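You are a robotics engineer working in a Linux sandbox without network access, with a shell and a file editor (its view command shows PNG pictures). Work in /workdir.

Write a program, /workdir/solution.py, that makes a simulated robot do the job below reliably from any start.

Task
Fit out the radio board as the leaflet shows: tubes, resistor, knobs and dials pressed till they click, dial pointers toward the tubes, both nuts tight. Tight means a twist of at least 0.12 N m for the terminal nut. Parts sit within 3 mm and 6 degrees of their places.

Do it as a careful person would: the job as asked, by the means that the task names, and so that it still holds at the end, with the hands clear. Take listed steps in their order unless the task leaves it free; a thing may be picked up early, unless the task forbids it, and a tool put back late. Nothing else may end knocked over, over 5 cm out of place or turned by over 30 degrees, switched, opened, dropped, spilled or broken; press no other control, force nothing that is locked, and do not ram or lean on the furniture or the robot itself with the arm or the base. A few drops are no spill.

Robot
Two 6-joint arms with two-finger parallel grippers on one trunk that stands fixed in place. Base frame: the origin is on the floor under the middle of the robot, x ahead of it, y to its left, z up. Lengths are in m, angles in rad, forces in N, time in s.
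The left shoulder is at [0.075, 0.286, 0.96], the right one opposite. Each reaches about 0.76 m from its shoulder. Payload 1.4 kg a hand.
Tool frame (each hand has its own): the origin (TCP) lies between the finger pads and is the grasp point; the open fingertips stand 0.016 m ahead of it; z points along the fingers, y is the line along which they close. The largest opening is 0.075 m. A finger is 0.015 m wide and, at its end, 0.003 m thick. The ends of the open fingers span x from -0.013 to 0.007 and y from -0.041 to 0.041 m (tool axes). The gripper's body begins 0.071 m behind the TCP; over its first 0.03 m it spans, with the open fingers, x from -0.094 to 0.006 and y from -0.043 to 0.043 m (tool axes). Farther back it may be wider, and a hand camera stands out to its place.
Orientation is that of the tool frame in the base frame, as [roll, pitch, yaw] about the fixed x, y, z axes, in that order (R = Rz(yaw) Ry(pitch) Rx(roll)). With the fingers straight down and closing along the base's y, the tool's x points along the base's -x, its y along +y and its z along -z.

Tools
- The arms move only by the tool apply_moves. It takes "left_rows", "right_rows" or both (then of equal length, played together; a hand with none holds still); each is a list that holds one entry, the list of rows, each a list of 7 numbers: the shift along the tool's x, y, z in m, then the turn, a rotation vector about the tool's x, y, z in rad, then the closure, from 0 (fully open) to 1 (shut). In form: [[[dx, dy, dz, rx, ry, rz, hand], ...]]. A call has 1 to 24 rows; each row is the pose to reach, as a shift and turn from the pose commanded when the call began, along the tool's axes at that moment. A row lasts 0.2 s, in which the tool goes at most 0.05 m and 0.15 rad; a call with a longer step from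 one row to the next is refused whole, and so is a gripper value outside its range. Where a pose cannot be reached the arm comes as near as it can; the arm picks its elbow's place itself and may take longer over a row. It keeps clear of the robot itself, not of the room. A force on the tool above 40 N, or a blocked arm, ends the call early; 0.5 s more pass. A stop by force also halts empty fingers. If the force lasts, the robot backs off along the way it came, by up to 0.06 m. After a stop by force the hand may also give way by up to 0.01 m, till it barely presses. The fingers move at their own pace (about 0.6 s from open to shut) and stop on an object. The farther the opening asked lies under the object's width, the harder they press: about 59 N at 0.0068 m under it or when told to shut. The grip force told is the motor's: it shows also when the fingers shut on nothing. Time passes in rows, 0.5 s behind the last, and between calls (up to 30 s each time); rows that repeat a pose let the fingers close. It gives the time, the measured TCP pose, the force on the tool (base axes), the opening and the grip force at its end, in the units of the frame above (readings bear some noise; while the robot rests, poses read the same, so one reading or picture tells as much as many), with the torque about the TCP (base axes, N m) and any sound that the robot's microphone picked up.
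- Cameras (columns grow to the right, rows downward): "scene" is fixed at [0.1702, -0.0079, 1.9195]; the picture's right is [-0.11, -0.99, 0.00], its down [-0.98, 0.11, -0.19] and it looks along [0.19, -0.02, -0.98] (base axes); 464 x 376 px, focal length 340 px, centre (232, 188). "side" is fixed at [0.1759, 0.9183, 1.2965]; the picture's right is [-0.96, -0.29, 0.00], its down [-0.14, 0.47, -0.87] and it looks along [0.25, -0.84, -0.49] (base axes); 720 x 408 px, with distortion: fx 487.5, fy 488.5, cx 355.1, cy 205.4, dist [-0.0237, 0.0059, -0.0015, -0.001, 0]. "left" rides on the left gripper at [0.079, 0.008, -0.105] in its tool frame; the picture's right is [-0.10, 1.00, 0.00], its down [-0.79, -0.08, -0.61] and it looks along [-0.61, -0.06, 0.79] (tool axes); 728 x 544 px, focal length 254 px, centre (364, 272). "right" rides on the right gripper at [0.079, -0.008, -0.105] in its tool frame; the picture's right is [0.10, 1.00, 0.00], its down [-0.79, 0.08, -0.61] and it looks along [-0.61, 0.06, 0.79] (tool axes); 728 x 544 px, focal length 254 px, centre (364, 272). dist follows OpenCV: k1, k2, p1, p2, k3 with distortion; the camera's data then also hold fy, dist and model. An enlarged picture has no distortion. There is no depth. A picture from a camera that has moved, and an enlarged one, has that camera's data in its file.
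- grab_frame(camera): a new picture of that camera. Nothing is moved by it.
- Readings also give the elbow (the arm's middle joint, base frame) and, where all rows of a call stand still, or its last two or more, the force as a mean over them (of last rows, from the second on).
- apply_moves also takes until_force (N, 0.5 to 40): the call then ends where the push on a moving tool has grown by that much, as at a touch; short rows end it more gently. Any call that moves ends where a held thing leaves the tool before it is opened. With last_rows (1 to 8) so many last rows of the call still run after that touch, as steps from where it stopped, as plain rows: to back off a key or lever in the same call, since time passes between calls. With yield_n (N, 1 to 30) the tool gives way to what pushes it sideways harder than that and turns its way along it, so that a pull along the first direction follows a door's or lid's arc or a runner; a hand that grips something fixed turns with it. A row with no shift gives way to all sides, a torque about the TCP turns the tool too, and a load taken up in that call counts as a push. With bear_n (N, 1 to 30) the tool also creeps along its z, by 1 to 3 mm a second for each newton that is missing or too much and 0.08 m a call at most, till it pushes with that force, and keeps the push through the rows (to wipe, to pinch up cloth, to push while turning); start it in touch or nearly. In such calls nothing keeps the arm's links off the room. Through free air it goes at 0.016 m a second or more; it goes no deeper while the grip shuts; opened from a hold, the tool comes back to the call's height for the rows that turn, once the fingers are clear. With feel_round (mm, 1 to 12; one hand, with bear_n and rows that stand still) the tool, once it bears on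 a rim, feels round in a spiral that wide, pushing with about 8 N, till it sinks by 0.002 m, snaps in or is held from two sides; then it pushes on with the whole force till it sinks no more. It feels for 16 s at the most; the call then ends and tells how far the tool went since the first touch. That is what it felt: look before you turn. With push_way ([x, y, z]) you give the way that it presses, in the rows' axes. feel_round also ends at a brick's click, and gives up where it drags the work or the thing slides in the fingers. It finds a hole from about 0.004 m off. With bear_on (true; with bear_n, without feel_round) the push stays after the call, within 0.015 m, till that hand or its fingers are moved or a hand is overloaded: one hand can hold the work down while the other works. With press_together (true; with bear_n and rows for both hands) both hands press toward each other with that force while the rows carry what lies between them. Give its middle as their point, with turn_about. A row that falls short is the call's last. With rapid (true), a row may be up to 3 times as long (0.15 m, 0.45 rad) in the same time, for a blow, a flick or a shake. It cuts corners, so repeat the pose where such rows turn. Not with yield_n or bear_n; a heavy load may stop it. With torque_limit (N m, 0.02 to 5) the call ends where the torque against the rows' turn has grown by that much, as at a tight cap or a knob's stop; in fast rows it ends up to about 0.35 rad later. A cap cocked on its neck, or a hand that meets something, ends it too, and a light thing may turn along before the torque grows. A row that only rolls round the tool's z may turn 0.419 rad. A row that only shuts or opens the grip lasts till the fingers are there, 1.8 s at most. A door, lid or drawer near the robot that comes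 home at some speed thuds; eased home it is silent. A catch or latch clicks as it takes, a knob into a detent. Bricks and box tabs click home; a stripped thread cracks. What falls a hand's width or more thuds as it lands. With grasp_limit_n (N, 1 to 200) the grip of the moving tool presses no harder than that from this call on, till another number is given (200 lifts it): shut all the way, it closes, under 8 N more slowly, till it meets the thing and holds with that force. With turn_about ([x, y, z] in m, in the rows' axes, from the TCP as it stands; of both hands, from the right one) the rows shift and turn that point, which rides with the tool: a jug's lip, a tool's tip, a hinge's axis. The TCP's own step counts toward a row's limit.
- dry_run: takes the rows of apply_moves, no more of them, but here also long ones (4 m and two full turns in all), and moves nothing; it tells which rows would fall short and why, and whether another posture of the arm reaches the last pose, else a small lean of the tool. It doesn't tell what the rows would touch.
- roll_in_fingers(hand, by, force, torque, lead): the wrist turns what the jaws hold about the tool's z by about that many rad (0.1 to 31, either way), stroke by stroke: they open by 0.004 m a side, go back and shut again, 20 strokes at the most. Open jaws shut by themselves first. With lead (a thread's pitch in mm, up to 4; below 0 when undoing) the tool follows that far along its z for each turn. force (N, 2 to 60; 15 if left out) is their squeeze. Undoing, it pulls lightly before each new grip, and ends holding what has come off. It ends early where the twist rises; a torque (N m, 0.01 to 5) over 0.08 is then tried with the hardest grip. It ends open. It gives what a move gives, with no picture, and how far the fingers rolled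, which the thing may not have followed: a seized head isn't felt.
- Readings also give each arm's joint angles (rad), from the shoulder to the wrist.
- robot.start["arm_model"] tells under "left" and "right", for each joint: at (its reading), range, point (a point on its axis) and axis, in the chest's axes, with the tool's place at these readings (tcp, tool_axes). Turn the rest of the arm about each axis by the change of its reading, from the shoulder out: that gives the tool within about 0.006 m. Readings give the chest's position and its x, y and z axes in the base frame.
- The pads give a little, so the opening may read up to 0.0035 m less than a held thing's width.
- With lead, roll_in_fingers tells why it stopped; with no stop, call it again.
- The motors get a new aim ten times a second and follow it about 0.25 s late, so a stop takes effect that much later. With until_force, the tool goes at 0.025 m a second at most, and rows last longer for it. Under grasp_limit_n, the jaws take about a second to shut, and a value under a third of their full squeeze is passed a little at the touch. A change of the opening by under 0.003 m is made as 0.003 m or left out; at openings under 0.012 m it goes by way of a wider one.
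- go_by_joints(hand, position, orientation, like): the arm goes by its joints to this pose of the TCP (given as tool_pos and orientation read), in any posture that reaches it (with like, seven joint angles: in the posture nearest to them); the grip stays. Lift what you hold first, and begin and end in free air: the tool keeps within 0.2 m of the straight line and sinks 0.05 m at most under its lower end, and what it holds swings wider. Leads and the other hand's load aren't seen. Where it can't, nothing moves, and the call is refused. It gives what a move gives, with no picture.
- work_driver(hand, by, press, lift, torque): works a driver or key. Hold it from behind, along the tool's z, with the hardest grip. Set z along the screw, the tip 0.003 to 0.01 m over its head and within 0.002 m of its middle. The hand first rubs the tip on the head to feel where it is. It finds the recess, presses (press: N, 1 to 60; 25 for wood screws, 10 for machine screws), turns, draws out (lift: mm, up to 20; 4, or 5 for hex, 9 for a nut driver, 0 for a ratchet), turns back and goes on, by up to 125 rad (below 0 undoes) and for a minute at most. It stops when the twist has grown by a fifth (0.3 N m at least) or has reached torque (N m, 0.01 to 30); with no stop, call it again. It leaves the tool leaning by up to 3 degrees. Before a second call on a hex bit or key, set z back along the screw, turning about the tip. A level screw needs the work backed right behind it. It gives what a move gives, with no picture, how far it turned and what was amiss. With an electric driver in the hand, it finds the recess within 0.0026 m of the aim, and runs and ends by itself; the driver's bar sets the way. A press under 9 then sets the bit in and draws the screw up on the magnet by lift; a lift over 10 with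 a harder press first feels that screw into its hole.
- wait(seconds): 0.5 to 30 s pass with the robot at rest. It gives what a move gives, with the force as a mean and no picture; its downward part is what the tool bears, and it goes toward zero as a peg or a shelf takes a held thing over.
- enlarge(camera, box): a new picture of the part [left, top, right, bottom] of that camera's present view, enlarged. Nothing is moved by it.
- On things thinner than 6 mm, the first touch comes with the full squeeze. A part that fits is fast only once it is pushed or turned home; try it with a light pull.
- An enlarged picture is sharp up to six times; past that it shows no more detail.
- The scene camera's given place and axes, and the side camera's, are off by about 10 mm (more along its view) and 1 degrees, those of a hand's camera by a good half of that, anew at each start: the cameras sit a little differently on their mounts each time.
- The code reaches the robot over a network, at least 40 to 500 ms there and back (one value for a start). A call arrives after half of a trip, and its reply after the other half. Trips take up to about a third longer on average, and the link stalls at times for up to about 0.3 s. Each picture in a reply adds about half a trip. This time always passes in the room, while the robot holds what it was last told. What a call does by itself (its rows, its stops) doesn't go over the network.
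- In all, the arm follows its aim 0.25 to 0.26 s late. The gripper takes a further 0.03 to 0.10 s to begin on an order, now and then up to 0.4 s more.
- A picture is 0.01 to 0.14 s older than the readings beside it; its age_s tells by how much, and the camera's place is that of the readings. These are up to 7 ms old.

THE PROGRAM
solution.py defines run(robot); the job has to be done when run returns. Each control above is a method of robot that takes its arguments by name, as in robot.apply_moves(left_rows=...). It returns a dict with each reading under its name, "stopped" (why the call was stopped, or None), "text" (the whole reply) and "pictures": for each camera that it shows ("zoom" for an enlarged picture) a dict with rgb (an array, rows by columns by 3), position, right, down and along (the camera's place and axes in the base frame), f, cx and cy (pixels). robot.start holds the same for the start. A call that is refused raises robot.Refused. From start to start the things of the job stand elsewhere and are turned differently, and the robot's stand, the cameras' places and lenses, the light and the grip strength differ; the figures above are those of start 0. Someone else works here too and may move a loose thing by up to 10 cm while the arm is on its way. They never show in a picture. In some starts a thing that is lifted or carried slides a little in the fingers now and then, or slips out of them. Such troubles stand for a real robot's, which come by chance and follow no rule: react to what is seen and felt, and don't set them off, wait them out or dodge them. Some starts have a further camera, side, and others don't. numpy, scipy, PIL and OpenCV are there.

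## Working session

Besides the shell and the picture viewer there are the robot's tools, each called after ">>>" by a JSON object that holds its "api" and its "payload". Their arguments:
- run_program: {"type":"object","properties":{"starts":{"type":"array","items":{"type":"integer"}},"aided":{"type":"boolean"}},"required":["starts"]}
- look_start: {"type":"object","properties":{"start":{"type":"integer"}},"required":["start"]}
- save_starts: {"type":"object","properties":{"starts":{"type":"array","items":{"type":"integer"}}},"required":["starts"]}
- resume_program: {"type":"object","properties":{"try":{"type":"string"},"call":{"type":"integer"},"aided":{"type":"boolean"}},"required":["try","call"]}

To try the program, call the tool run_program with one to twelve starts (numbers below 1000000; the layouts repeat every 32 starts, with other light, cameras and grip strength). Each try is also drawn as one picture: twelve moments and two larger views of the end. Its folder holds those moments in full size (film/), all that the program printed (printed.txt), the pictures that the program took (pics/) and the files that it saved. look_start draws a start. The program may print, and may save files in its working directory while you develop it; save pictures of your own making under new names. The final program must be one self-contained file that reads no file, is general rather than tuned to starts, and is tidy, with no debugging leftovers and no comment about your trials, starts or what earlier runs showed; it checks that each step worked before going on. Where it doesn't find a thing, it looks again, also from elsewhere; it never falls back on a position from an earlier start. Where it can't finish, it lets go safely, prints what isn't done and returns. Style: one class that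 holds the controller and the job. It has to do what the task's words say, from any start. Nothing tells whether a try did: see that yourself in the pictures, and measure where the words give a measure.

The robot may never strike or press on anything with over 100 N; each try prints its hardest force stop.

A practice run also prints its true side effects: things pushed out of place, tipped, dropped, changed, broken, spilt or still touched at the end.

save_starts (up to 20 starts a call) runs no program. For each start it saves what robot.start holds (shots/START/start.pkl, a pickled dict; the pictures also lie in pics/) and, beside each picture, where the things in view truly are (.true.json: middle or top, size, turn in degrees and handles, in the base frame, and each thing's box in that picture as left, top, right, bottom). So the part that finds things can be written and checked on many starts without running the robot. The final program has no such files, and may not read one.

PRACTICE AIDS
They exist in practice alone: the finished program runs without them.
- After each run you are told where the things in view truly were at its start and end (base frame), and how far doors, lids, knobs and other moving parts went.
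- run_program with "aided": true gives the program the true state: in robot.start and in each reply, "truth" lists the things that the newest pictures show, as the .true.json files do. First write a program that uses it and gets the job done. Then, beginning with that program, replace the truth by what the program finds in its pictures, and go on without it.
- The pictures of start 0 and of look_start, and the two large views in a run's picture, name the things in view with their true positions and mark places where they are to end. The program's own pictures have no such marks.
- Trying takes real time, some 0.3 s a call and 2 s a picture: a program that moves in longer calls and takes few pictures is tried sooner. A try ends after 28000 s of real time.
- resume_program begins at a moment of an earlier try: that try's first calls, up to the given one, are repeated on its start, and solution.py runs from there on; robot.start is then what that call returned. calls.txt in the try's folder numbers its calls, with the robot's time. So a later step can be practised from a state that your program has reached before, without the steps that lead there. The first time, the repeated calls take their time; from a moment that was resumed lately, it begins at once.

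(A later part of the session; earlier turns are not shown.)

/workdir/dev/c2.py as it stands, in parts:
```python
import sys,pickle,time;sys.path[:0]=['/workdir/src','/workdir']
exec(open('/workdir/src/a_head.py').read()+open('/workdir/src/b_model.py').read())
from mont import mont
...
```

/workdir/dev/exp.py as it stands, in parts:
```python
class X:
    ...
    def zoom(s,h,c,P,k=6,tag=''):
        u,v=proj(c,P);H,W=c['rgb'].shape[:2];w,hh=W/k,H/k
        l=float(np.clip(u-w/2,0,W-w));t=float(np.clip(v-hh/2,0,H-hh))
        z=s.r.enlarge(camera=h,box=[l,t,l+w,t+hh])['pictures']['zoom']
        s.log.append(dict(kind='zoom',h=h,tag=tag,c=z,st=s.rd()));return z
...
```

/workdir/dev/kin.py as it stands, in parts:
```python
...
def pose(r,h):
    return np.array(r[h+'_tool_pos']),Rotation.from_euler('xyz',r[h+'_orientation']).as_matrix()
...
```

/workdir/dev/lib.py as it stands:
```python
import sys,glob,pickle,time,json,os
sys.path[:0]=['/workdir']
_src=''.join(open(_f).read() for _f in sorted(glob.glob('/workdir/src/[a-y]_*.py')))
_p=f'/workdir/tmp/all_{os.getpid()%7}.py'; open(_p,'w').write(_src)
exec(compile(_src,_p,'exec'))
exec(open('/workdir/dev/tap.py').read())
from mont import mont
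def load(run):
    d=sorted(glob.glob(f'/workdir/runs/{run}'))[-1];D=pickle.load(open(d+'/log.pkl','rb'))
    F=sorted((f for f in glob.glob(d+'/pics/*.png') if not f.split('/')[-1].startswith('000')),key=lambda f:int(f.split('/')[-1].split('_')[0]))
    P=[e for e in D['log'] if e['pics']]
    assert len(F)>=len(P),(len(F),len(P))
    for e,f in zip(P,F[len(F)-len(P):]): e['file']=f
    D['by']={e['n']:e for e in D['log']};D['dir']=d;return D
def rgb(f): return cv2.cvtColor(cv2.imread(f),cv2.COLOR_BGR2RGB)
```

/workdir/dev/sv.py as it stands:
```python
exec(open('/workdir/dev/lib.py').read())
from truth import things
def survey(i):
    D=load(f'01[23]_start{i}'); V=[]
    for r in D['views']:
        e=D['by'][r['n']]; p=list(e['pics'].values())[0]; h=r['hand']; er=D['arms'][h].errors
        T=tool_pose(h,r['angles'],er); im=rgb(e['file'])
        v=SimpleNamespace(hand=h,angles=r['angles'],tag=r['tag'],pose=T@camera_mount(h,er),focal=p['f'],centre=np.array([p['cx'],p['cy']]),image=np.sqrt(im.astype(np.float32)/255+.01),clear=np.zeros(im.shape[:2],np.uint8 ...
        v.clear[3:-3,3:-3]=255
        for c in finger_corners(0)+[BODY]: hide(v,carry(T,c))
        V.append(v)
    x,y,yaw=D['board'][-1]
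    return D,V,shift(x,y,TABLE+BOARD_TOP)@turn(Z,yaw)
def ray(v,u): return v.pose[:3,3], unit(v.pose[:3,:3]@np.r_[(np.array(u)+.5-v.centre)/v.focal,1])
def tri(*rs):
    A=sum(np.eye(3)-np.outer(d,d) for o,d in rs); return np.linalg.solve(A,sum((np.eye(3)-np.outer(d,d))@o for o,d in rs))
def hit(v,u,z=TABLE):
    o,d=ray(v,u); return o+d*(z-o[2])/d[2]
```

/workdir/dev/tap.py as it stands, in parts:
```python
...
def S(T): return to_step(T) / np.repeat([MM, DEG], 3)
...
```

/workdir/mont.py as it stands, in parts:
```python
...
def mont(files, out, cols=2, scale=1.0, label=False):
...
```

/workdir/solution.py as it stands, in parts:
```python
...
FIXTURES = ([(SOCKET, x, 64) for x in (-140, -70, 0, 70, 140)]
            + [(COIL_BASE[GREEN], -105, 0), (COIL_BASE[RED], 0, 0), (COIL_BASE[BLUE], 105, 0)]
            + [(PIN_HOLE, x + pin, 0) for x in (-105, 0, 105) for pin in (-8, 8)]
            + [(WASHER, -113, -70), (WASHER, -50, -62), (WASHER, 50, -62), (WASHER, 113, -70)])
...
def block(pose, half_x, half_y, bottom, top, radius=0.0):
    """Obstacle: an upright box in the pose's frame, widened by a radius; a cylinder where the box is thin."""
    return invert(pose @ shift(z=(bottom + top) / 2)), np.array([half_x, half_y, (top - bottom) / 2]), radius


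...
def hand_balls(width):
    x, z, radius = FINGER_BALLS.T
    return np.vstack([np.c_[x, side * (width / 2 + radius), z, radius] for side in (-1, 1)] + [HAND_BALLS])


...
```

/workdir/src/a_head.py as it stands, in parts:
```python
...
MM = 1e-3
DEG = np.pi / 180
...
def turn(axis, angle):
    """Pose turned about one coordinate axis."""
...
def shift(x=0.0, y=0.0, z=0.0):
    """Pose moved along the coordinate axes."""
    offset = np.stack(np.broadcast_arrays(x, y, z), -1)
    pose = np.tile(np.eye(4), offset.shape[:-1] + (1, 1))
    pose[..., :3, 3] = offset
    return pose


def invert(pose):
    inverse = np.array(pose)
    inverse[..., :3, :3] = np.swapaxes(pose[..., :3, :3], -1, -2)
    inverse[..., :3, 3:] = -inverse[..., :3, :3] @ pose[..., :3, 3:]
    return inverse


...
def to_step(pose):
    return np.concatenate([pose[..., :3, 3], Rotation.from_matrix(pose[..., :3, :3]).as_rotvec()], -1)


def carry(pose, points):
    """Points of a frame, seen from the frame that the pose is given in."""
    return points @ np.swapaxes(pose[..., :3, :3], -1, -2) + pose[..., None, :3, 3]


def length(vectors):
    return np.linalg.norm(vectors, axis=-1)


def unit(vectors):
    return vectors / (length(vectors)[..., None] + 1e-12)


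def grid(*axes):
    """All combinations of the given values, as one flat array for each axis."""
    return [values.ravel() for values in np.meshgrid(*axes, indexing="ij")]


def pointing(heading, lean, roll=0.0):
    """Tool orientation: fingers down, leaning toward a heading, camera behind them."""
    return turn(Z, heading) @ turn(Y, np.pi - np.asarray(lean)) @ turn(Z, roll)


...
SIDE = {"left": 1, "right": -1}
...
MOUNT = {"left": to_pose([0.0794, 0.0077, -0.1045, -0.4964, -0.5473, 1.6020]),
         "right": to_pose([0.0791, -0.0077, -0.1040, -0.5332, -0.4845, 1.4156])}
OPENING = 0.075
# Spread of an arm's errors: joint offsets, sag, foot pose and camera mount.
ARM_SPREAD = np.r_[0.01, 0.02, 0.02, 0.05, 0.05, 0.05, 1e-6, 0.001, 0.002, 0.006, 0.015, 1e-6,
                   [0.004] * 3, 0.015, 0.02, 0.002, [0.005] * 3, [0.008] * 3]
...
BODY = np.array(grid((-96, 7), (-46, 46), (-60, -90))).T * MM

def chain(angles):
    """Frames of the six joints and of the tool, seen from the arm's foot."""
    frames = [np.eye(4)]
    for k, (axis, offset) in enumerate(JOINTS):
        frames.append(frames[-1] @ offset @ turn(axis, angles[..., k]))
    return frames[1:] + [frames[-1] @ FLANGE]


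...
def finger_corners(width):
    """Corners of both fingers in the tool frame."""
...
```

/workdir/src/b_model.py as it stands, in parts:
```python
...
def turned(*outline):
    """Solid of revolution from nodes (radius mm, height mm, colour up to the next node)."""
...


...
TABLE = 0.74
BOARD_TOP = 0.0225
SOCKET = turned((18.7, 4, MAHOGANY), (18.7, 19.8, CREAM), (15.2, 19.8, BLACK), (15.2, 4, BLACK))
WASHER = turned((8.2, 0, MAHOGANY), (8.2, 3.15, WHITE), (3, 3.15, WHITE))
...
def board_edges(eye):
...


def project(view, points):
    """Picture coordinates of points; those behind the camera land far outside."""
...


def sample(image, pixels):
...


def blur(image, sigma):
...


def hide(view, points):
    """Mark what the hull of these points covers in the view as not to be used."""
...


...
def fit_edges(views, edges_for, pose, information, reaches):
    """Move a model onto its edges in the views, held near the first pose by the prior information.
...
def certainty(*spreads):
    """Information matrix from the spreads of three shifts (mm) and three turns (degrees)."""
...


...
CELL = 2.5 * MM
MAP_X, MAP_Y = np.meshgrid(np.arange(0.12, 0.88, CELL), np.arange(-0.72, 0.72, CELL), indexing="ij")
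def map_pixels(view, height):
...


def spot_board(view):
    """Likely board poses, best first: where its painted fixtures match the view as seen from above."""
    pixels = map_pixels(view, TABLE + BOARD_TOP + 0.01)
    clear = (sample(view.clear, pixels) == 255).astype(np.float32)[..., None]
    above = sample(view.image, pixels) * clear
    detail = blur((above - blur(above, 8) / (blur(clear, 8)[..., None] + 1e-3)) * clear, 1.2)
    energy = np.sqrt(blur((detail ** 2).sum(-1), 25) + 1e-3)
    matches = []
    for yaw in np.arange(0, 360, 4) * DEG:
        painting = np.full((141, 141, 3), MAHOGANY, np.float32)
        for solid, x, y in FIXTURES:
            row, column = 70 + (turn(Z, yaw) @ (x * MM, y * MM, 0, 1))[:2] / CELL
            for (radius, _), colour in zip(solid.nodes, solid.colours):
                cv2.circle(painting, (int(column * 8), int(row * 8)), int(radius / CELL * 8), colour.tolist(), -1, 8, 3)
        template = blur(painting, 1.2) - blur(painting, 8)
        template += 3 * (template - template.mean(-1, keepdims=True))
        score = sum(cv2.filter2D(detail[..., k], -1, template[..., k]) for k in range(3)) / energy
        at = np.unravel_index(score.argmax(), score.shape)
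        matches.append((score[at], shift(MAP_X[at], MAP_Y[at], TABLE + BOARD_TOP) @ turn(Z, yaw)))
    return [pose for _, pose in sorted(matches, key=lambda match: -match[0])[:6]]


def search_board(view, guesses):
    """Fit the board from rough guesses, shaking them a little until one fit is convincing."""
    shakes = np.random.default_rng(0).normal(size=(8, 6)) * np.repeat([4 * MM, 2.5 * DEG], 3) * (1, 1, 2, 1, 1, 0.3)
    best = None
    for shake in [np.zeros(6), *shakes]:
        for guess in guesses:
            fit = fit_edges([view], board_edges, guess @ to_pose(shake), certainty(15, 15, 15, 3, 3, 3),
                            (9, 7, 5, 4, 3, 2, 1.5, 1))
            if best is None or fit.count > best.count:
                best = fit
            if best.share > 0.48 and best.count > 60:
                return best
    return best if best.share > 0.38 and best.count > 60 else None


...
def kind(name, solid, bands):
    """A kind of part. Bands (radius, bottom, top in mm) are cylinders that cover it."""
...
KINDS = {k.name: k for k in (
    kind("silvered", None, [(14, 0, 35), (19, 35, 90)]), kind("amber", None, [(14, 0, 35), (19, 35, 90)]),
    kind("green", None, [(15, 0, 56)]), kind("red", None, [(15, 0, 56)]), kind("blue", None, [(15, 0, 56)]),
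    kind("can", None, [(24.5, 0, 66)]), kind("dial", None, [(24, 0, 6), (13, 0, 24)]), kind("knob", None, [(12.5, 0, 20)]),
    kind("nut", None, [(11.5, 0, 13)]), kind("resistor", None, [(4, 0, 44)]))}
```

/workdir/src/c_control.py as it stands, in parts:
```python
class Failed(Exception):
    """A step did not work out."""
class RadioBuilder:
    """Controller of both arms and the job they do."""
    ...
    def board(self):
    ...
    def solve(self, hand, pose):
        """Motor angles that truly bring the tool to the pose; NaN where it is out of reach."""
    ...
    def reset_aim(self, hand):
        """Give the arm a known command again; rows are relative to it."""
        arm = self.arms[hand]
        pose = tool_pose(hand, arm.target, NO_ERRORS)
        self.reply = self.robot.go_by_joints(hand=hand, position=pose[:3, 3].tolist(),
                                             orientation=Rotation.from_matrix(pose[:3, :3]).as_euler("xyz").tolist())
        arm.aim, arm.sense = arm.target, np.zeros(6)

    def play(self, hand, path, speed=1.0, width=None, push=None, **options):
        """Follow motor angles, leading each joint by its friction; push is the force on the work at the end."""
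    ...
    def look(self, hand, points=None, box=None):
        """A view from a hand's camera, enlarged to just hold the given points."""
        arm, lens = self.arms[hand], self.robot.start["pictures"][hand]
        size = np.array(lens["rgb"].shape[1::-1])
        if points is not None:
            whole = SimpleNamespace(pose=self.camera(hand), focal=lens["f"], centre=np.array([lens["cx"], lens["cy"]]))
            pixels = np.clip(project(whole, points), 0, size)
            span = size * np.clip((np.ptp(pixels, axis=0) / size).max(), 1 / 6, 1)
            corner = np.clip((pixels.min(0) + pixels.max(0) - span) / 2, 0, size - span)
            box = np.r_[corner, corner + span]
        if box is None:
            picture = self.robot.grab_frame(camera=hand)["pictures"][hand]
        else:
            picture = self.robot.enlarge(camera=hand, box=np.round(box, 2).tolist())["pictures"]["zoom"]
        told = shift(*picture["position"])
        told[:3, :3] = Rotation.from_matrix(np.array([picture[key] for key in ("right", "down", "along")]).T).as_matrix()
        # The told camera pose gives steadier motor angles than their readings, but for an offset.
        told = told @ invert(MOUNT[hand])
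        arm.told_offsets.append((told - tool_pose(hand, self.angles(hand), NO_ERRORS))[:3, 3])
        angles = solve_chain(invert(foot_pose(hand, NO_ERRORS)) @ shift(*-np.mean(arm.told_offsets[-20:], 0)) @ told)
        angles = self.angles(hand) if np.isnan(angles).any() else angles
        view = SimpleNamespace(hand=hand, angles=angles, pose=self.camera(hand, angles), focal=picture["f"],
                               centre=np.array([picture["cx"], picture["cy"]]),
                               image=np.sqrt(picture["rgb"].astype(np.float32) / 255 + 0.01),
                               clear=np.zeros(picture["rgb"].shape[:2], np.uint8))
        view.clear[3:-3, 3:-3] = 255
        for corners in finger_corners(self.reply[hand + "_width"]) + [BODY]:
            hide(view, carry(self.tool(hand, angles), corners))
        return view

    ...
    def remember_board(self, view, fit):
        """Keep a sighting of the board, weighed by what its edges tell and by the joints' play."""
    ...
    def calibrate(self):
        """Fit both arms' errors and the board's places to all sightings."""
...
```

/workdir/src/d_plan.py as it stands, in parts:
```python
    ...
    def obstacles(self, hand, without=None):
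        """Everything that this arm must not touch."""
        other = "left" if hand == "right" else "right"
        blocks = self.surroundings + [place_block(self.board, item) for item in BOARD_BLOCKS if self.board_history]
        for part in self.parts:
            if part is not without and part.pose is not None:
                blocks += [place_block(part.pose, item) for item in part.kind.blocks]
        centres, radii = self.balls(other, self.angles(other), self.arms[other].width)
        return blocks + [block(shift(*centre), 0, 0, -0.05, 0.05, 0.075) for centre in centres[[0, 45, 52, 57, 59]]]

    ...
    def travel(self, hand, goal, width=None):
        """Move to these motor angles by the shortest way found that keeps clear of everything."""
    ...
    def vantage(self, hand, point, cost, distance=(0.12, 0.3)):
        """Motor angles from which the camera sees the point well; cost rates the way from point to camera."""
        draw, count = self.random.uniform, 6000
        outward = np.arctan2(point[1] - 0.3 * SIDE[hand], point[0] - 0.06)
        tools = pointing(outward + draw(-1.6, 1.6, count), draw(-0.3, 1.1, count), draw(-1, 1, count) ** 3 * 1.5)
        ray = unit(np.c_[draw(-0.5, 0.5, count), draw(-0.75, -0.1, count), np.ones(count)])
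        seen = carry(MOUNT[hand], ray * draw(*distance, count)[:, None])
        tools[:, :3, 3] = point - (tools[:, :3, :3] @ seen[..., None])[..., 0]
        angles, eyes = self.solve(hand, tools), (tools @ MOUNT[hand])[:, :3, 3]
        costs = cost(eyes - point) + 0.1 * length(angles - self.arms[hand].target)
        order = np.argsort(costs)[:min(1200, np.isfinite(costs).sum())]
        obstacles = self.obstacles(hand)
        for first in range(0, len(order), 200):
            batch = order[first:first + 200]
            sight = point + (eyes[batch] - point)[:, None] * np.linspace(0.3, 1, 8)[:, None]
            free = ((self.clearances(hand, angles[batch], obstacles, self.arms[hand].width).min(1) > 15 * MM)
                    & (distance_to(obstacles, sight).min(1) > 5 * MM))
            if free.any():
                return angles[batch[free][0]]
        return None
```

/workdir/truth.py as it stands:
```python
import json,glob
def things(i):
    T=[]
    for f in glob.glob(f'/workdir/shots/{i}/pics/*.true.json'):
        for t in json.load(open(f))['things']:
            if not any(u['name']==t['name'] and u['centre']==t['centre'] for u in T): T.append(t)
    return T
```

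```bash
cd /workdir; cat >> dev/sv.py <<'E'
def rawview(f,h):
    c=json.load(open(f.replace('.png','.json'))); im=rgb(f)
    given=np.eye(4);given[:3,:3]=Rotation.from_matrix(np.array([c['right'],c['down'],c['along']]).T).as_matrix();given[:3,3]=c['position']
    v=SimpleNamespace(image=np.sqrt(im.astype(np.float32)/255+.01),rgb=im,focal=c['f'],centre=np.array([c['cx'],c['cy']]),pose=given,clear=np.zeros(im.shape[:2],np.uint8))
    v.clear[3:-3,3:-3]=255
    for P in finger_corners(0)+[BODY]: hide(v,carry(given@invert(MOUNT[h]),P))
    return v
def draw(v,E,pose,im=None,col=(0,255,0),r=6):
    if im is None: im=v.rgb.copy()
    for u in project(v,carry(pose,E[:,:3])): cv2.circle(im,tuple((u*8).clip(-1e5,1e5).astype(int).tolist()),r,col,-1,cv2.LINE_AA,3)
    return im
def eye(v,pose): return (invert(pose)@v.pose[:,3])[:3]
E
cat runs/013_start18/pics/007_zoom.json; python - <<'E'
exec(open('/workdir/dev/sv.py').read())
v=rawview('runs/013_start18/pics/007_zoom.png','left')
G=spot_board(v); print([S(g)[[0,1,5]] for g in G]); print([t for t in things(18) if 'board' in t['name']])
ims=[]
for g in G[:4]:
    f=fit_edges([v],board_edges,g,certainty(15,15,15,3,3,3),(9,7,5,4,3,2,1.5,1)); print(S(f.pose),f.share,f.count)
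    ims.append(draw(v,board_edges(eye(v,f.pose)),f.pose,draw(v,board_edges(eye(v,g)),g,col=(255,0,0))))
mont(ims,'tmp/m1.png',2)
E
```

```text
{"position": [0.2725, 0.1011, 1.0735], "right": [0.2955, 0.9553, 0.0095], "down": [0.6747, -0.2158, 0.7059], "along": [0.6763, -0.2021, -0.7083], "f": 325.6, "cx": 364.0, "cy": 348.6, "age_s": 0.1}[array([380. , -62.5, -48. ]), array([382.5, -62.5, -44. ]), array([407.5, 457.5, -60. ]), array([797.5, 332.5, 172. ]), array([412.5, 465. , -64. ]), array([797.5, 322.5, 168. ])]
[{'name': 'radio board', 'centre': [0.435, 0.0, 0.762], 'size': [0.38, 0.2, 0.044], 'yaw': -90.0, 'tilt': 0, 'foot_top_z': [0.74, 0.784], 'box': [301, 208, 434, 269]}]
[384.25 -65.36 754.91  -3.12   0.48 -51.39] 0.09546911391413807 58.14069037371008
[380.34 -59.89 775.94   2.73   6.48 -44.03] 0.09938329591191997 60.52442721035926
[396.35 444.11 760.71   2.63  -3.22 -58.28] 0.10139921824230005 14.195890553922007
[804.87 336.45 756.97  -1.85   4.46 171.64] 0.06228247459886209 35.99927031814229
```

View /workdir/tmp/m1.png

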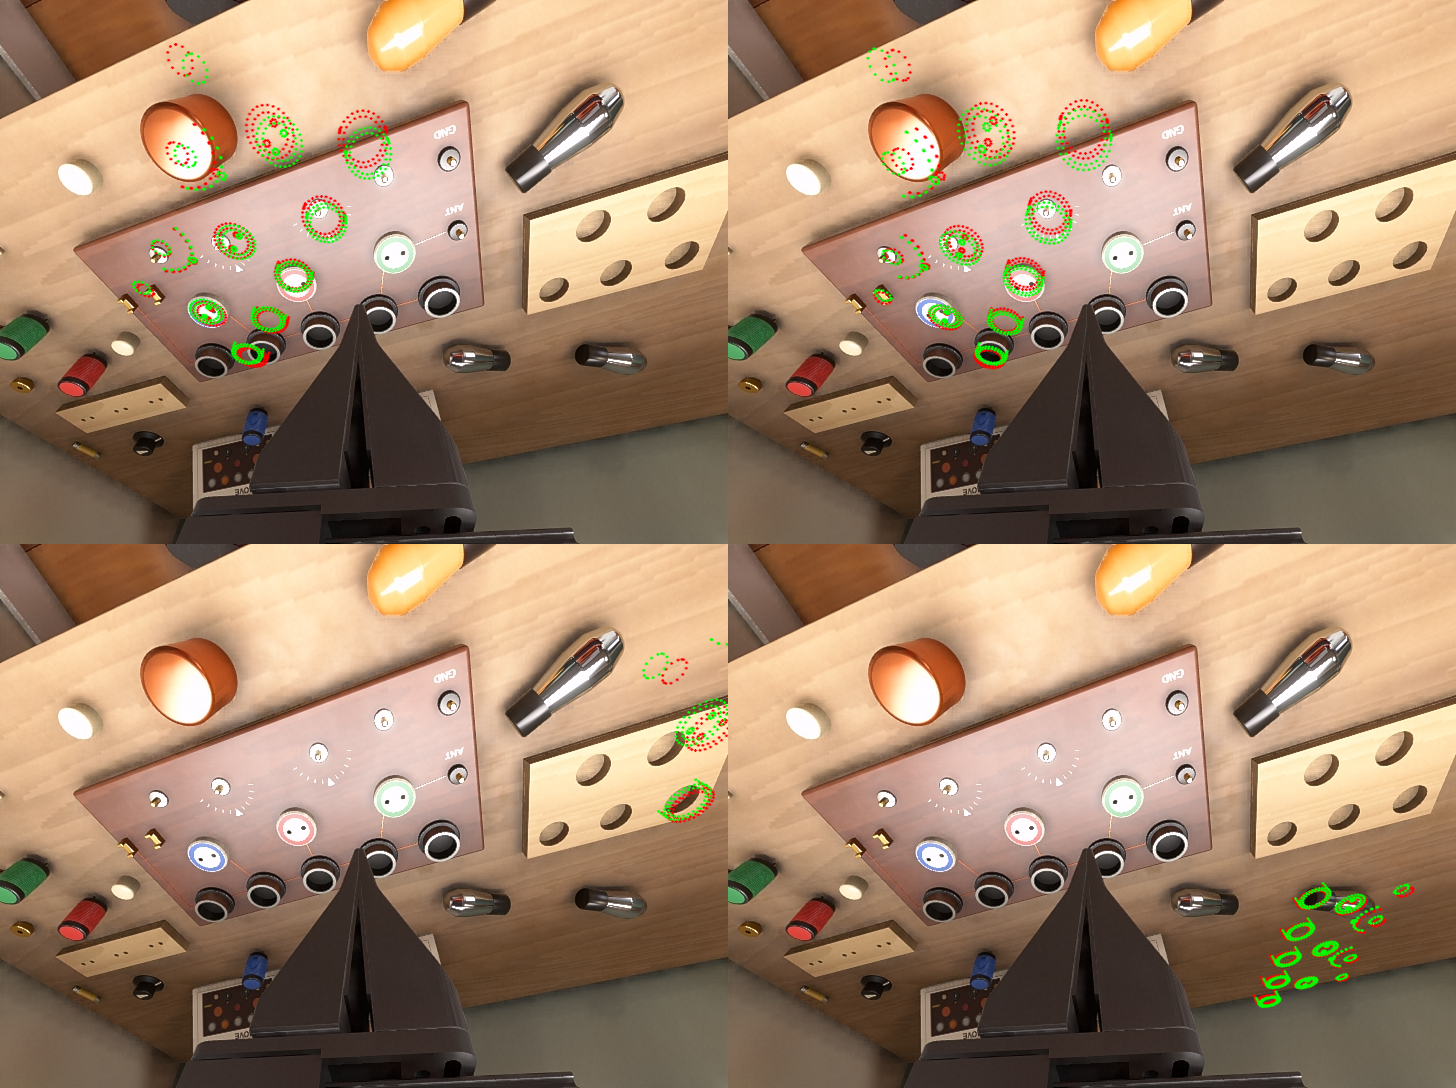

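```bash
cd /workdir; python - <<'E'
s=open('src/b_model.py').read()
old=s[s.index("def spot_board(view):"):s.index("def search_board")]
new='''def spot_board(view):
    """Likely board poses, best first: where dark sockets, pale coil bases and washers lie in their pattern."""
    grey = np.log(view.image.mean(-1))
    patterns = []
    for places, radius, height, sign in ((SOCKETS, 15, 14, -1), (COIL_PLACES, 20, 10, 1), (SHAFTS, 8, 3, 1)):
        pixels = map_pixels(view, TABLE + BOARD_TOP + height * MM)
        above, cells = sample(grey, pixels), radius * MM / CELL
        blob = sign * (blur(above, 0.5 * cells) - blur(above, 1.1 * cells))
        slope = np.hypot(*np.gradient(blur(above, 0.8 * cells))) * cells
        evidence = np.clip((blob - slope) / 0.06, 0, 1) * (sample(view.clear, pixels) == 255)
        patterns += [(blur(cv2.dilate(evidence, np.ones((5, 5))), 1.5), x * MM, y * MM) for x, y in places]
    matches = []
    for yaw in np.arange(0, 360, 2) * DEG:
        score = 0
        for evidence, x, y in patterns:
            offset = np.round((turn(Z, yaw) @ (x, y, 0, 1))[:2] / CELL).astype(int)
            score = score + np.roll(evidence, -offset, (0, 1))
        at = np.unravel_index(score.argmax(), score.shape)
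        matches.append((score[at], shift(MAP_X[at], MAP_Y[at], TABLE + BOARD_TOP) @ turn(Z, yaw)))
    return [pose for _, pose in sorted(matches, key=lambda match: -match[0])[:6]]


'''
s=s.replace(old,new)
s=s.replace('''SOCKET = turned(''','''SOCKETS = [(x, 64) for x in (-140, -70, 0, 70, 140)]
COIL_PLACES = [(-105, 0), (0, 0), (105, 0)]
SHAFTS = [(-113, -70), (113, -70), (-50, -62), (50, -62)]
POSTS = [(-168, -4), (-168, -66)]
SOCKET = turned(''')
open('src/b_model.py','w').write(s)
E
python - <<'E'
exec(open('/workdir/dev/sv.py').read())
for i in range(20):
    d=glob.glob(f'runs/01[23]_start{i}')[0]; D=pickle.load(open(d+'/log.pkl','rb'))
    F=sorted(glob.glob(d+'/pics/*zoom.png'))
    b=[t for t in things(i) if 'board' in t['name']][0]
    o=[]
    for f,r in zip(F,D['views']):
        if r['tag']!='first': continue
        v=rawview(f,r['hand']); t=time.time(); G=spot_board(v); t=time.time()-t
        fit=search_board(v,G)
        o.append((S(G[0])[[0,1,5]]-[b['centre'][0]*1e3,b['centre'][1]*1e3,b['yaw']], fit and round(fit.share,2)))
    print(i,b['yaw'],o,round(t,1))
E
```

```text
0 -90.0 [(array([22.5, -5. ,  6. ]), np.float64(0.59)), (array([-7.5, 15. ,  2. ]), np.float64(0.78))] 0.2
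1 -92.0 [(array([ 4., 12.,  2.]), np.float64(0.69)), (array([-3.5, -3. ,  2. ]), np.float64(0.65))] 0.2
2 -90.0 [(array([-4.,  3., -0.]), np.float64(0.78)), (array([ 8.5,  8. , -2. ]), np.float64(0.75))] 0.2
3 -90.0 [(array([ 13. , -17.5,   2. ]), np.float64(0.83)), (array([-9.5,  2.5,  4. ]), np.float64(0.81))] 0.2
4 -80.0 [(array([  0., -13.,  -0.]), np.float64(0.61)), (array([-7.5, -0.5, -4. ]), np.float64(0.69))] 0.2
5 97.0 [(array([-4.5, -6. ,  1. ]), np.float64(0.78)), (array([13.,  9., -3.]), np.float64(0.76))] 0.2
6 -91.0 [(array([7.5, 3.5, 1. ]), np.float64(0.82)), (array([20. ,  3.5, -3. ]), np.float64(0.78))] 0.2
7 -90.0 [(array([  4.5, -11.5,   2. ]), np.float64(0.67)), (array([ 9.5, 13.5, -0. ]), np.float64(0.8))] 0.2
8 -90.0 [(array([-7.5, -2.5,  2. ]), np.float64(0.7)), (array([ -2.5, -27.5,  -2. ]), np.float64(0.72))] 0.2
9 -90.0 [(array([-12.5,  10. ,  -0. ]), np.float64(0.77)), (array([-7.5,  2.5, -0. ]), np.float64(0.78))] 0.2
10 -94.0 [(array([ 14. , -17.5,   2. ]), np.float64(0.58)), (array([ -8.5, -10. ,   2. ]), np.float64(0.69))] 0.2
11 91.0 [(array([-1. ,  1.5,  3. ]), np.float64(0.81)), (array([26.5, 51.5, -1. ]), np.float64(0.81))] 0.2
12 -90.0 [(array([ 0. ,  7.5, -0. ]), np.float64(0.56)), (array([ 90. , 312.5, 174. ]), None)] 0.2
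13 -89.0 [(array([-11.5,  -0.5,  -1. ]), np.float64(0.61)), (array([ -4., -13.,   1.]), np.float64(0.7))] 0.2
14 -88.0 [(array([  9.5, -24. ,  -2. ]), np.float64(0.77)), (array([ 4.5,  1. , -2. ]), np.float64(0.78))] 0.2
15 -90.0 [] 0.2
16 -92.0 [(array([ -3.5, -10.5,  -2. ]), np.float64(0.79)), (array([ 6.5, -5.5,  2. ]), np.float64(0.61))] 0.2
17 -90.0 [(array([ 10., -20.,  -0.]), np.float64(0.81))] 0.3
18 -90.0 [(array([  0., -25.,   4.]), np.float64(0.77))] 0.2
19 -91.0 [(array([-19.,  27.,   3.]), np.float64(0.64)), (array([-11.5,  19.5,  -5. ]), np.float64(0.59))] 0.2
```

```bash
cd /workdir; cat >> src/c_control.py <<'E'

    def sight_board(self, hand, points=None, box=None):
        """Look for the board and use what is seen for the calibration."""
        view = self.look(hand, points, box)
        fit = search_board(view, [self.board] * bool(self.board_history) + spot_board(view)[:3])
        if fit:
            self.board_history = self.board_history or [np.r_[fit.pose[:2, 3], heading_of(fit.pose)]]
            self.remember_board(view, fit)
            self.calibrate()
        return fit

    def calibration_poses(self, hand, count):
        """Very different postures, high over the table, that all see the board."""
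        draw, many = self.random.uniform, 4000
        x, y = self.board[0, 3] + draw(-0.2, 0.08, many), self.board[1, 3] + draw(-0.25, 0.25, many)
        tools = shift(x, y, draw(0.9, 0.99, many)) @ pointing(
            outward(hand, x, y) + draw(-1.2, 1.2, many), draw(-0.1, 0.9, many), draw(-1.8, 1.8, many))
        angles = self.solve(hand, tools)
        marks = carry(invert(tools @ MOUNT[hand]) @ self.board, np.array([(u, v, 10) for _, u, v in FIXTURES]) * MM)
        across, down = abs(marks[..., 0] / marks[..., 2]), marks[..., 1] / marks[..., 2]
        seen = (across < 1.3) & (down > -1) & (down < np.minimum(0.35, 2 * across - 0.2)) & (length(marks) < 0.33)
        high = carry(tools, hand_balls(0)[:, :3])[..., 2].min(1) > 0.875
        angles = angles[((seen & (marks[..., 2] > 0)).mean(1) > 0.7) & high & (x > 0.27) & (x < 0.55)
                        & (abs(y) < 0.26) & (angles[:, 2] > 0.6) & ~np.isnan(angles).any(1)]
        chosen = [self.arms[hand].target]
        for limit in [1.0] + [np.inf] * (count - 1):
            novelty = length((angles[:, None] - np.array(chosen)) * (2, 1.5, 1, 1, 1, 0.7)).min(1)
            chosen.append(angles[np.argmax(novelty * (novelty < limit))])
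        return chosen[1:]

    def calibrate_arm(self, hand):
        side = SIDE[hand]
        for x, y, heading in ((0.36, 0.08, -0.2), (0.3, 0.0, -0.3), (0.38, 0.14, -0.6), (0.3, 0.16, 0.0)):
            self.play(hand, [self.solve(hand, shift(x, y * side, 0.98) @ pointing(heading * side, 0.12))])
            if self.sight_board(hand, box=(80, 0, 648, 424)):
                break
        else:
            raise Failed("the board is not to be seen")
        for angles in self.calibration_poses(hand, 6):
            self.play(hand, [angles])
            self.sight_board(hand, carry(self.board, np.array(grid((-0.17, 0.17), (-0.09, 0.09), (0,))).T))
E
python - <<'E'
s=open('/workdir/src/a_head.py').read()
s=s.replace('''def pointing(''','''def heading_of(pose):
    return np.arctan2(pose[1, 0], pose[0, 0])


def pointing(''')
s=s.replace('''OPENING = 0.075
''','''OPENING = 0.075
PARKED = np.array([0, -0.29, 2.0, 1.44, 0, 0])
''')
s=s.replace('''def chain(angles):''','''def outward(hand, x, y):
    """Heading from an arm's foot to a place."""
    return np.arctan2(y - 0.3 * SIDE[hand], x - 0.06)


def chain(angles):''')
open('/workdir/src/a_head.py','w').write(s)
s=open('/workdir/src/d_plan.py').read()
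s=s.replace("""        outward = np.arctan2(point[1] - 0.3 * SIDE[hand], point[0] - 0.06)
        tools = pointing(outward + draw(-1.6, 1.6, count), draw(-0.3, 1.1, count), draw(-1, 1, count) ** 3 * 1.5)
""","""        tools = pointing(outward(hand, *point[:2]) + draw(-1.6, 1.6, count), draw(-0.3, 1.1, count),
                         1.5 * draw(-1, 1, count) ** 3)
""").replace("centres[[0, 45, 52, 57, 59]]","centres[[0, 52, 58, 59, 63]]")
open('/workdir/src/d_plan.py','w').write(s)
E
cat > dev/tap.py <<'E'


import pickle, time, os, sys, base64, zlib, traceback
np.set_printoptions(precision=2, suppress=True, linewidth=200)
def S(T): return to_step(T) / np.repeat([MM, DEG], 3)
class Tap:
    def __init__(s, robot):
        s._r = robot; s.start = robot.start; s.Refused = robot.Refused; s.n = 0; s.log = []; s.truth = robot.start.get('truth'); s.views = []; s.tag = ''
    def __getattr__(s, name):
        def call(**kw):
            s.n += 1
            r = getattr(s._r, name)(**kw)
            s.log.append(dict(n=s.n, name=name, kw=kw, tag=s.tag, reply={k: v for k, v in r.items() if k != 'pictures'},
                              pics={k: {a: b for a, b in p.items() if a != 'rgb'} for k, p in (r.get('pictures') or {}).items()}))
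            if r.get('truth'): s.truth = r['truth']
            return r
        return call
def harness(robot):
    tap = Tap(robot); b = RadioBuilder.__new__(RadioBuilder)
    if CHECKPOINT:
        st = pickle.loads(zlib.decompress(base64.b64decode(CHECKPOINT)))
        tap.n = st.pop('n'); tap.start = dict(tap.start, pictures=st.pop('lens'))
        for p in tap.start['pictures'].values(): p['rgb'] = np.zeros(p.pop('shape'), np.uint8)
        b.__init__(tap); b.__dict__.update(st)
        for p in b.parts: p.kind = KINDS[p.kind]
    else: b.__init__(tap)
    look = b.look
    def logged(hand, *a, **kw):
        v = look(hand, *a, **kw)
        tap.views.append(dict(n=tap.n, tag=tap.tag, hand=hand, angles=v.angles, pose=v.pose, errors=b.arms[hand].errors, width=b.reply[hand + '_width'], target=b.arms[hand].target, grasp=b.arms[hand].grasp)); return v
    b.look = logged
    return tap, b
def state(tap, b):
    st = {k: v for k, v in b.__dict__.items() if k != 'robot' and not callable(v)}
    st['reply'] = {k: v for k, v in st['reply'].items() if k not in ('pictures', 'truth', 'arm_model')}
    st['n'] = tap.n; st['lens'] = {k: dict({a: c for a, c in p.items() if a != 'rgb'}, shape=p['rgb'].shape) for k, p in tap.start['pictures'].items()}
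    kinds = [p.kind for p in b.parts]
    for p in b.parts: p.kind = p.kind.name
    data = pickle.dumps(st)
    for p, k in zip(b.parts, kinds): p.kind = k
    return data
def checkpoint(tap, b, name=''):
    open(f'ck_{tap.n}.pkl', 'wb').write(state(tap, b))
    if name: print('checkpoint', name, tap.n)
def finish(tap, b):
    pickle.dump(dict(log=tap.log, views=tap.views, arms={h: SimpleNamespace(errors=a.errors) for h, a in b.arms.items()}, board=b.board_history, sightings=b.sightings), open('log.pkl', 'wb'))
E
cat > mk.sh <<'E'
#!/bin/bash
# mk.sh NAME [checkpoint.pkl]
cd /workdir; cat src/[a-y]_*.py dev/tap.py > solution.py
python - "$2" >> solution.py <<'P'
import sys,base64,zlib
print('CHECKPOINT =',repr(base64.b64encode(zlib.compress(open(sys.argv[1],'rb').read())).decode() if sys.argv[1] else ''))
P
cat "dev/$1.py" >> solution.py; python -m py_compile solution.py
E
cat > dev/env0.py <<'E'
def lie(x, y, deg, h=45, z=18, tilt=86):
    return shift(x, y, TABLE + z * MM) @ turn(Z, deg * DEG) @ turn(Y, tilt * DEG) @ shift(z=-h * MM)
def env0(b):
    def add(k, T): b.parts.append(SimpleNamespace(kind=KINDS[k], pose=T, fitted=False))
    for x, y, d in ((.594, .052, 90), (.3, .214, 170), (.46, .475, -50), (.262, .037, 175)): add('silvered', lie(x, y, d))
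    add('amber', lie(.666, .358, -80))
    for k, x, y, yaw in (('green', .608, -.25, -116), ('red', .596, -.031, 5), ('blue', .399, -.43, -20), ('can', .334, .409, 0), ('can', .39, .277, 0), ('dial', .605, -.143, 125), ('dial', .413, -.508, 104),
                    ('knob', .67, -.329, 0), ('knob', .29, -.475, 0), ('nut', .725, -.327, 0), ('nut', .66, -.52, 0)):
        add(k, shift(x, y, TABLE) @ turn(Z, yaw * DEG))
    add('resistor', lie(.462, -.312, 0, 22, 4, 90))
    b.surroundings = [block(shift(.66, -.02, TABLE) @ turn(Y, 30 * DEG) @ shift(.01), .012, .215, 0, .3), block(shift(.5, -1.1), 1, .5, 0, 2),
                      block(shift(-.1, 0), .26, .5, 0, .885), block(shift(.508, .288), .065, .1, TABLE, TABLE + .014), block(shift(.55, -.383), .028, .095, TABLE, TABLE + .01)]
E
cat > dev/x2.py <<'E'
def run(robot):
    tap, b = harness(robot)
    try:
        for h in SIDE: b.play(h, [PARKED], width=0.0)
        for h in SIDE:
            b.calibrate_arm(h); b.play(h, [PARKED])
        print(b.board_history)
        env0(b); checkpoint(tap, b, 'calibrated')
        def shot(h, p, el, tag, size=.03, dist=(.11, .2), az=None):
            def cost(e):
                c = 3 * abs(np.arcsin(unit(e)[:, 2]) - el * DEG) + 3 * length(e)
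                return c if az is None else c + 1 - np.cos(np.arctan2(e[:, 1], e[:, 0]) - az * DEG)
            a = b.vantage(h, p, cost, dist)
            if a is None: print('none', tag); return
            b.travel(h, a); tap.tag = tag
            b.look(h, p + np.array(grid(*[(-size, size)] * 3)).T * .7)
            if tag.startswith('b'): tap.tag = tag + 'wide'; b.look(h, box=[100, 0, 628, 394])
        mid = lambda k, z: (b.parts[k].pose @ (0, 0, z * MM, 1))[:3]
        bp = lambda x, y, z: (b.board @ (x * MM, y * MM, z * MM, 1))[:3]
        h = 'left'; b.play(h, [PARKED], width=.075)
        shot(h, mid(2, 45), 85, 'tube top', .05); shot(h, mid(2, 45), 20, 'tube low', .05, az=130); shot(h, mid(8, 33), 20, 'can', .045)
        shot(h, bp(-168, -66, 10), 15, 'bpost', .018); shot(h, bp(-140, 64, 10), 20, 'bsocket', .03); shot(h, bp(-50, -62, 10), 15, 'bdial', .015, az=100);  shot(h, bp(-50, -62, 10), 75, 'bdialtop', .015)
        shot(h, mid(4, 45), 80, 'amber', .05)
        b.travel(h, PARKED)
        h = 'right'; b.play(h, [PARKED], width=.075)
        shot(h, mid(7, 28), 15, 'coil', .035); shot(h, mid(13, 10), 20, 'knob', .018); shot(h, mid(11, 12), 20, 'dial', .028); shot(h, mid(16, 22), 80, 'resistor', .03)
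        shot(h, mid(14, 6), 20, 'nut', .025); shot(h, mid(14, 6), 60, 'nut', .025)
        shot(h, bp(160, -36, 8), 15, 'bclips', .025, az=-90); shot(h, bp(160, -36, 8), 80, 'bclipstop', .025); shot(h, bp(113, -70, 10), 15, 'bknob', .015); shot(h, bp(105, 0, 6), 20, 'bcoil', .028)
        b.travel(h, PARKED)
    finally: finish(tap, b)
E
sed -i 's#cat "dev/$1.py"#cat dev/env0.py "dev/$1.py"#' mk.sh; ./mk.sh x2
```

```text
(no output)
```

>>> {"api": "run_program", "payload": {"starts": [0]}}

```text
start 0: the program crashed; ended at 10 s after 6 calls; force stops 0; side effects: none; picture: runs/014_start0/film.png
truly, at the start (base frame, m): radio board middle [0.435, -0.05, 0.762], turned -90.0 degrees; green coil middle [0.608, -0.25, 0.768], turned -116.0 degrees; red coil middle [0.596, -0.031, 0.768], turned 5.0 degrees; blue coil middle [0.399, -0.43, 0.768], turned -20.0 degrees; copper shield can middle [0.334, 0.409, 0.773], turned -88.0 degrees; copper shield can middle [0.39, 0.277, 0.773], turned -152.0 degrees; silvered amplifier tube middle [0.594, 0.052, 0.758], turned -160.0 degrees; silvered amplifier tube middle [0.3, 0.214, 0.758], turned -92.0 degrees; silvered amplifier tube middle [0.46, 0.475, 0.758], turned 54.0 degrees; amber detector tube middle [0.666, 0.358, 0.758], turned 30.0 degrees; silvered amplifier tube middle [0.262, 0.037, 0.758], turned -97.0 degrees; tuning dial middle [0.605, -0.143, 0.752], turned 125.0 degrees; tuning dial middle [0.413, -0.508, 0.752], turned 104.0 degrees; rheostat knob middle [0.67, -0.329, 0.75], turned -115.0 degrees; rheostat knob middle [0.29, -0.475, 0.75], turned -32.0 degrees; terminal nut middle [0.725, -0.327, 0.746], turned -146.0 degrees
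truly, at the end (base frame, m): radio board middle [0.435, -0.05, 0.762], turned -90.0 degrees; green coil middle [0.608, -0.25, 0.768], turned -116.0 degrees; red coil middle [0.596, -0.031, 0.768], turned 5.0 degrees; blue coil middle [0.399, -0.43, 0.768], turned -20.0 degrees; copper shield can middle [0.334, 0.409, 0.773], turned -88.0 degrees; copper shield can middle [0.39, 0.277, 0.773], turned -152.0 degrees; silvered amplifier tube middle [0.594, 0.052, 0.758], turned -160.0 degrees; silvered amplifier tube middle [0.3, 0.214, 0.758], turned -92.0 degrees; silvered amplifier tube middle [0.46, 0.475, 0.758], turned 54.0 degrees; amber detector tube middle [0.666, 0.358, 0.758], turned 30.0 degrees; silvered amplifier tube middle [0.262, 0.037, 0.758], turned -97.0 degrees; tuning dial middle [0.605, -0.143, 0.752], turned 125.0 degrees; tuning dial middle [0.413, -0.508, 0.752], turned 104.0 degrees; rheostat knob middle [0.67, -0.329, 0.75], turned -115.0 degrees; rheostat knob middle [0.29, -0.475, 0.75], turned -32.0 degrees; terminal nut middle [0.725, -0.327, 0.746], turned -146.0 degrees
Traceback (most recent call last):
  File "solution.py", line 806, in run
    b.calibrate_arm(h); b.play(h, [PARKED])
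    ~~~~~~~~~~~~~~~^^^
  File "solution.py", line 648, in calibrate_arm
    if self.sight_board(hand, box=(80, 0, 648, 424)):
       ~~~~~~~~~~~~~~~~^^^^^^^^^^^^^^^^^^^^^^^^^^^^^
  File "solution.py", line 618, in sight_board
    fit = search_board(view, [self.board] * bool(self.board_history) + spot_board(view)[:3])
                              ^^^^^^^^^^
  File "solution.py", line 482, in board
    x, y, yaw = self.board_history[-1]
                ~~~~~~~~~~~~~~~~~~^^^^
IndexError: list index out of range
```

```bash
cd /workdir; sed -i 's/\[self.board\] \* bool(self.board_history) + spot_board(view)\[:3\]/([self.board] if self.board_history else []) + spot_board(view)[:3]/' src/c_control.py; ./mk.sh x2
python - <<'E'
exec(open('/workdir/dev/sv.py').read()); exec(open('/workdir/dev/env0.py').read())
D=load('012_start0')
class R: start=D['log'][3]['reply']; Refused=Exception
b=RadioBuilder(R); b.board_history=D['board']; env0(b)
for h in SIDE: b.arms[h].errors=D['arms'][h].errors
def play(h,path,**kw): print(' play',len(path)); b.arms[h].target=path[-1]
b.play=play
print(b.calibration_poses('left',6))
for p in b.parts[:12:3]:
    t=time.time(); a=b.vantage('left',p.pose[:3,3],lambda e:3*abs(np.arcsin(unit(e)[:,2])-.3)+3*length(e)); print(a,time.time()-t)
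    if a is not None: b.travel('left',a); print(time.time()-t)
E
```

```text
[array([-0.75,  0.37,  1.8 ,  0.26, -0.16, -1.28]), array([-0.76,  0.75,  0.89,  1.32,  0.29,  1.91]), array([-0.79,  0.92,  0.61,  1.4 , -0.23, -1.84]), array([-1.02,  0.34,  1.98,  0.12, -0.31,  1.2 ]), array([-0.34,  0.86,  1.1 ,  0.96,  0.82, -0.55]), array([-0.76,  0.94,  0.74,  1.09, -0.36,  0.26])]
[-0.34  1.    1.23  0.13  0.57  0.24] 0.0424652099609375
 play 1
0.04978203773498535
[-0.95  0.34  2.65 -0.86  0.05 -0.04] 0.04247617721557617
 play 3
0.14961767196655273
[-0.39  0.86  1.5  -0.03  0.62  0.31] 0.04270291328430176
 play 3
0.1488935947418213
[0.45 0.23 2.53 0.12 0.92 0.92] 0.03460216522216797
 play 3
0.2350912094116211
```

>>> {"api": "run_program", "payload": {"starts": [0]}}

```text
start 0: the program ran to its end; ended at 186 s after 84 calls; force stops 0; side effects: none; picture: runs/015_start0/film.png
truly, at the start (base frame, m): radio board middle [0.435, -0.05, 0.762], turned -90.0 degrees; green coil middle [0.608, -0.25, 0.768], turned -116.0 degrees; red coil middle [0.596, -0.031, 0.768], turned 5.0 degrees; blue coil middle [0.399, -0.43, 0.768], turned -20.0 degrees; copper shield can middle [0.334, 0.409, 0.773], turned -88.0 degrees; copper shield can middle [0.39, 0.277, 0.773], turned -152.0 degrees; silvered amplifier tube middle [0.594, 0.052, 0.758], turned -160.0 degrees; silvered amplifier tube middle [0.3, 0.214, 0.758], turned -92.0 degrees; silvered amplifier tube middle [0.46, 0.475, 0.758], turned 54.0 degrees; amber detector tube middle [0.666, 0.358, 0.758], turned 30.0 degrees; silvered amplifier tube middle [0.262, 0.037, 0.758], turned -97.0 degrees; tuning dial middle [0.605, -0.143, 0.752], turned 125.0 degrees; tuning dial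 middle [0.413, -0.508, 0.752], turned 104.0 degrees; rheostat knob middle [0.67, -0.329, 0.75], turned -115.0 degrees; rheostat knob middle [0.29, -0.475, 0.75], turned -32.0 degrees; terminal nut middle [0.725, -0.327, 0.746], turned -146.0 degrees
truly, at the end (base frame, m): radio board middle [0.435, -0.05, 0.762], turned -90.0 degrees; green coil middle [0.608, -0.25, 0.768], turned -116.0 degrees; red coil middle [0.596, -0.031, 0.768], turned 5.0 degrees; blue coil middle [0.361, -0.477, 0.755], turned -40.0 degrees; copper shield can middle [0.334, 0.409, 0.773], turned -88.0 degrees; copper shield can middle [0.39, 0.277, 0.773], turned -152.0 degrees; silvered amplifier tube middle [0.594, 0.052, 0.758], turned -160.0 degrees; silvered amplifier tube middle [0.3, 0.214, 0.758], turned -92.0 degrees; silvered amplifier tube middle [0.46, 0.475, 0.758], turned 54.0 degrees; amber detector tube middle [0.666, 0.358, 0.758], turned 30.0 degrees; silvered amplifier tube middle [0.262, 0.037, 0.758], turned -97.0 degrees; tuning dial middle [0.605, -0.143, 0.752], turned 125.0 degrees; tuning dial middle [0.413, -0.508, 0.752], turned 104.0 degrees; rheostat knob middle [0.67, -0.329, 0.75], turned -115.0 degrees; rheostat knob middle [0.29, -0.475, 0.75], turned -32.0 degrees; terminal nut middle [0.725, -0.327, 0.746], turned -146.0 degrees
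[array([ 0.43, -0.05, -1.57])]
checkpoint calibrated 35
```

```bash
cd /workdir; python - <<'E'
exec(open('/workdir/dev/sv.py').read())
D=load('015_start0'); V=[v for v in D['views'] if v['tag']]
print([(v['n'],v['tag']) for v in V])
F=[D['by'][v['n']]['file'] for v in V if not v['tag'].endswith('wide')]
mont(F[:9],'tmp/m1.png',3,.8,True); mont(F[9:],'tmp/m2.png',3,.8,True)
E
```

```text
[(38, 'tube top'), (40, 'tube low'), (42, 'can'), (44, 'bpost'), (45, 'bpostwide'), (47, 'bsocket'), (48, 'bsocketwide'), (50, 'bdial'), (51, 'bdialwide'), (53, 'bdialtop'), (54, 'bdialtopwide'), (56, 'amber'), (60, 'coil'), (62, 'knob'), (64, 'dial'), (66, 'resistor'), (69, 'nut'), (71, 'nut'), (73, 'bclips'), (74, 'bclipswide'), (76, 'bclipstop'), (77, 'bclipstopwide'), (79, 'bknob'), (80, 'bknobwide'), (82, 'bcoil'), (83, 'bcoilwide')]
```

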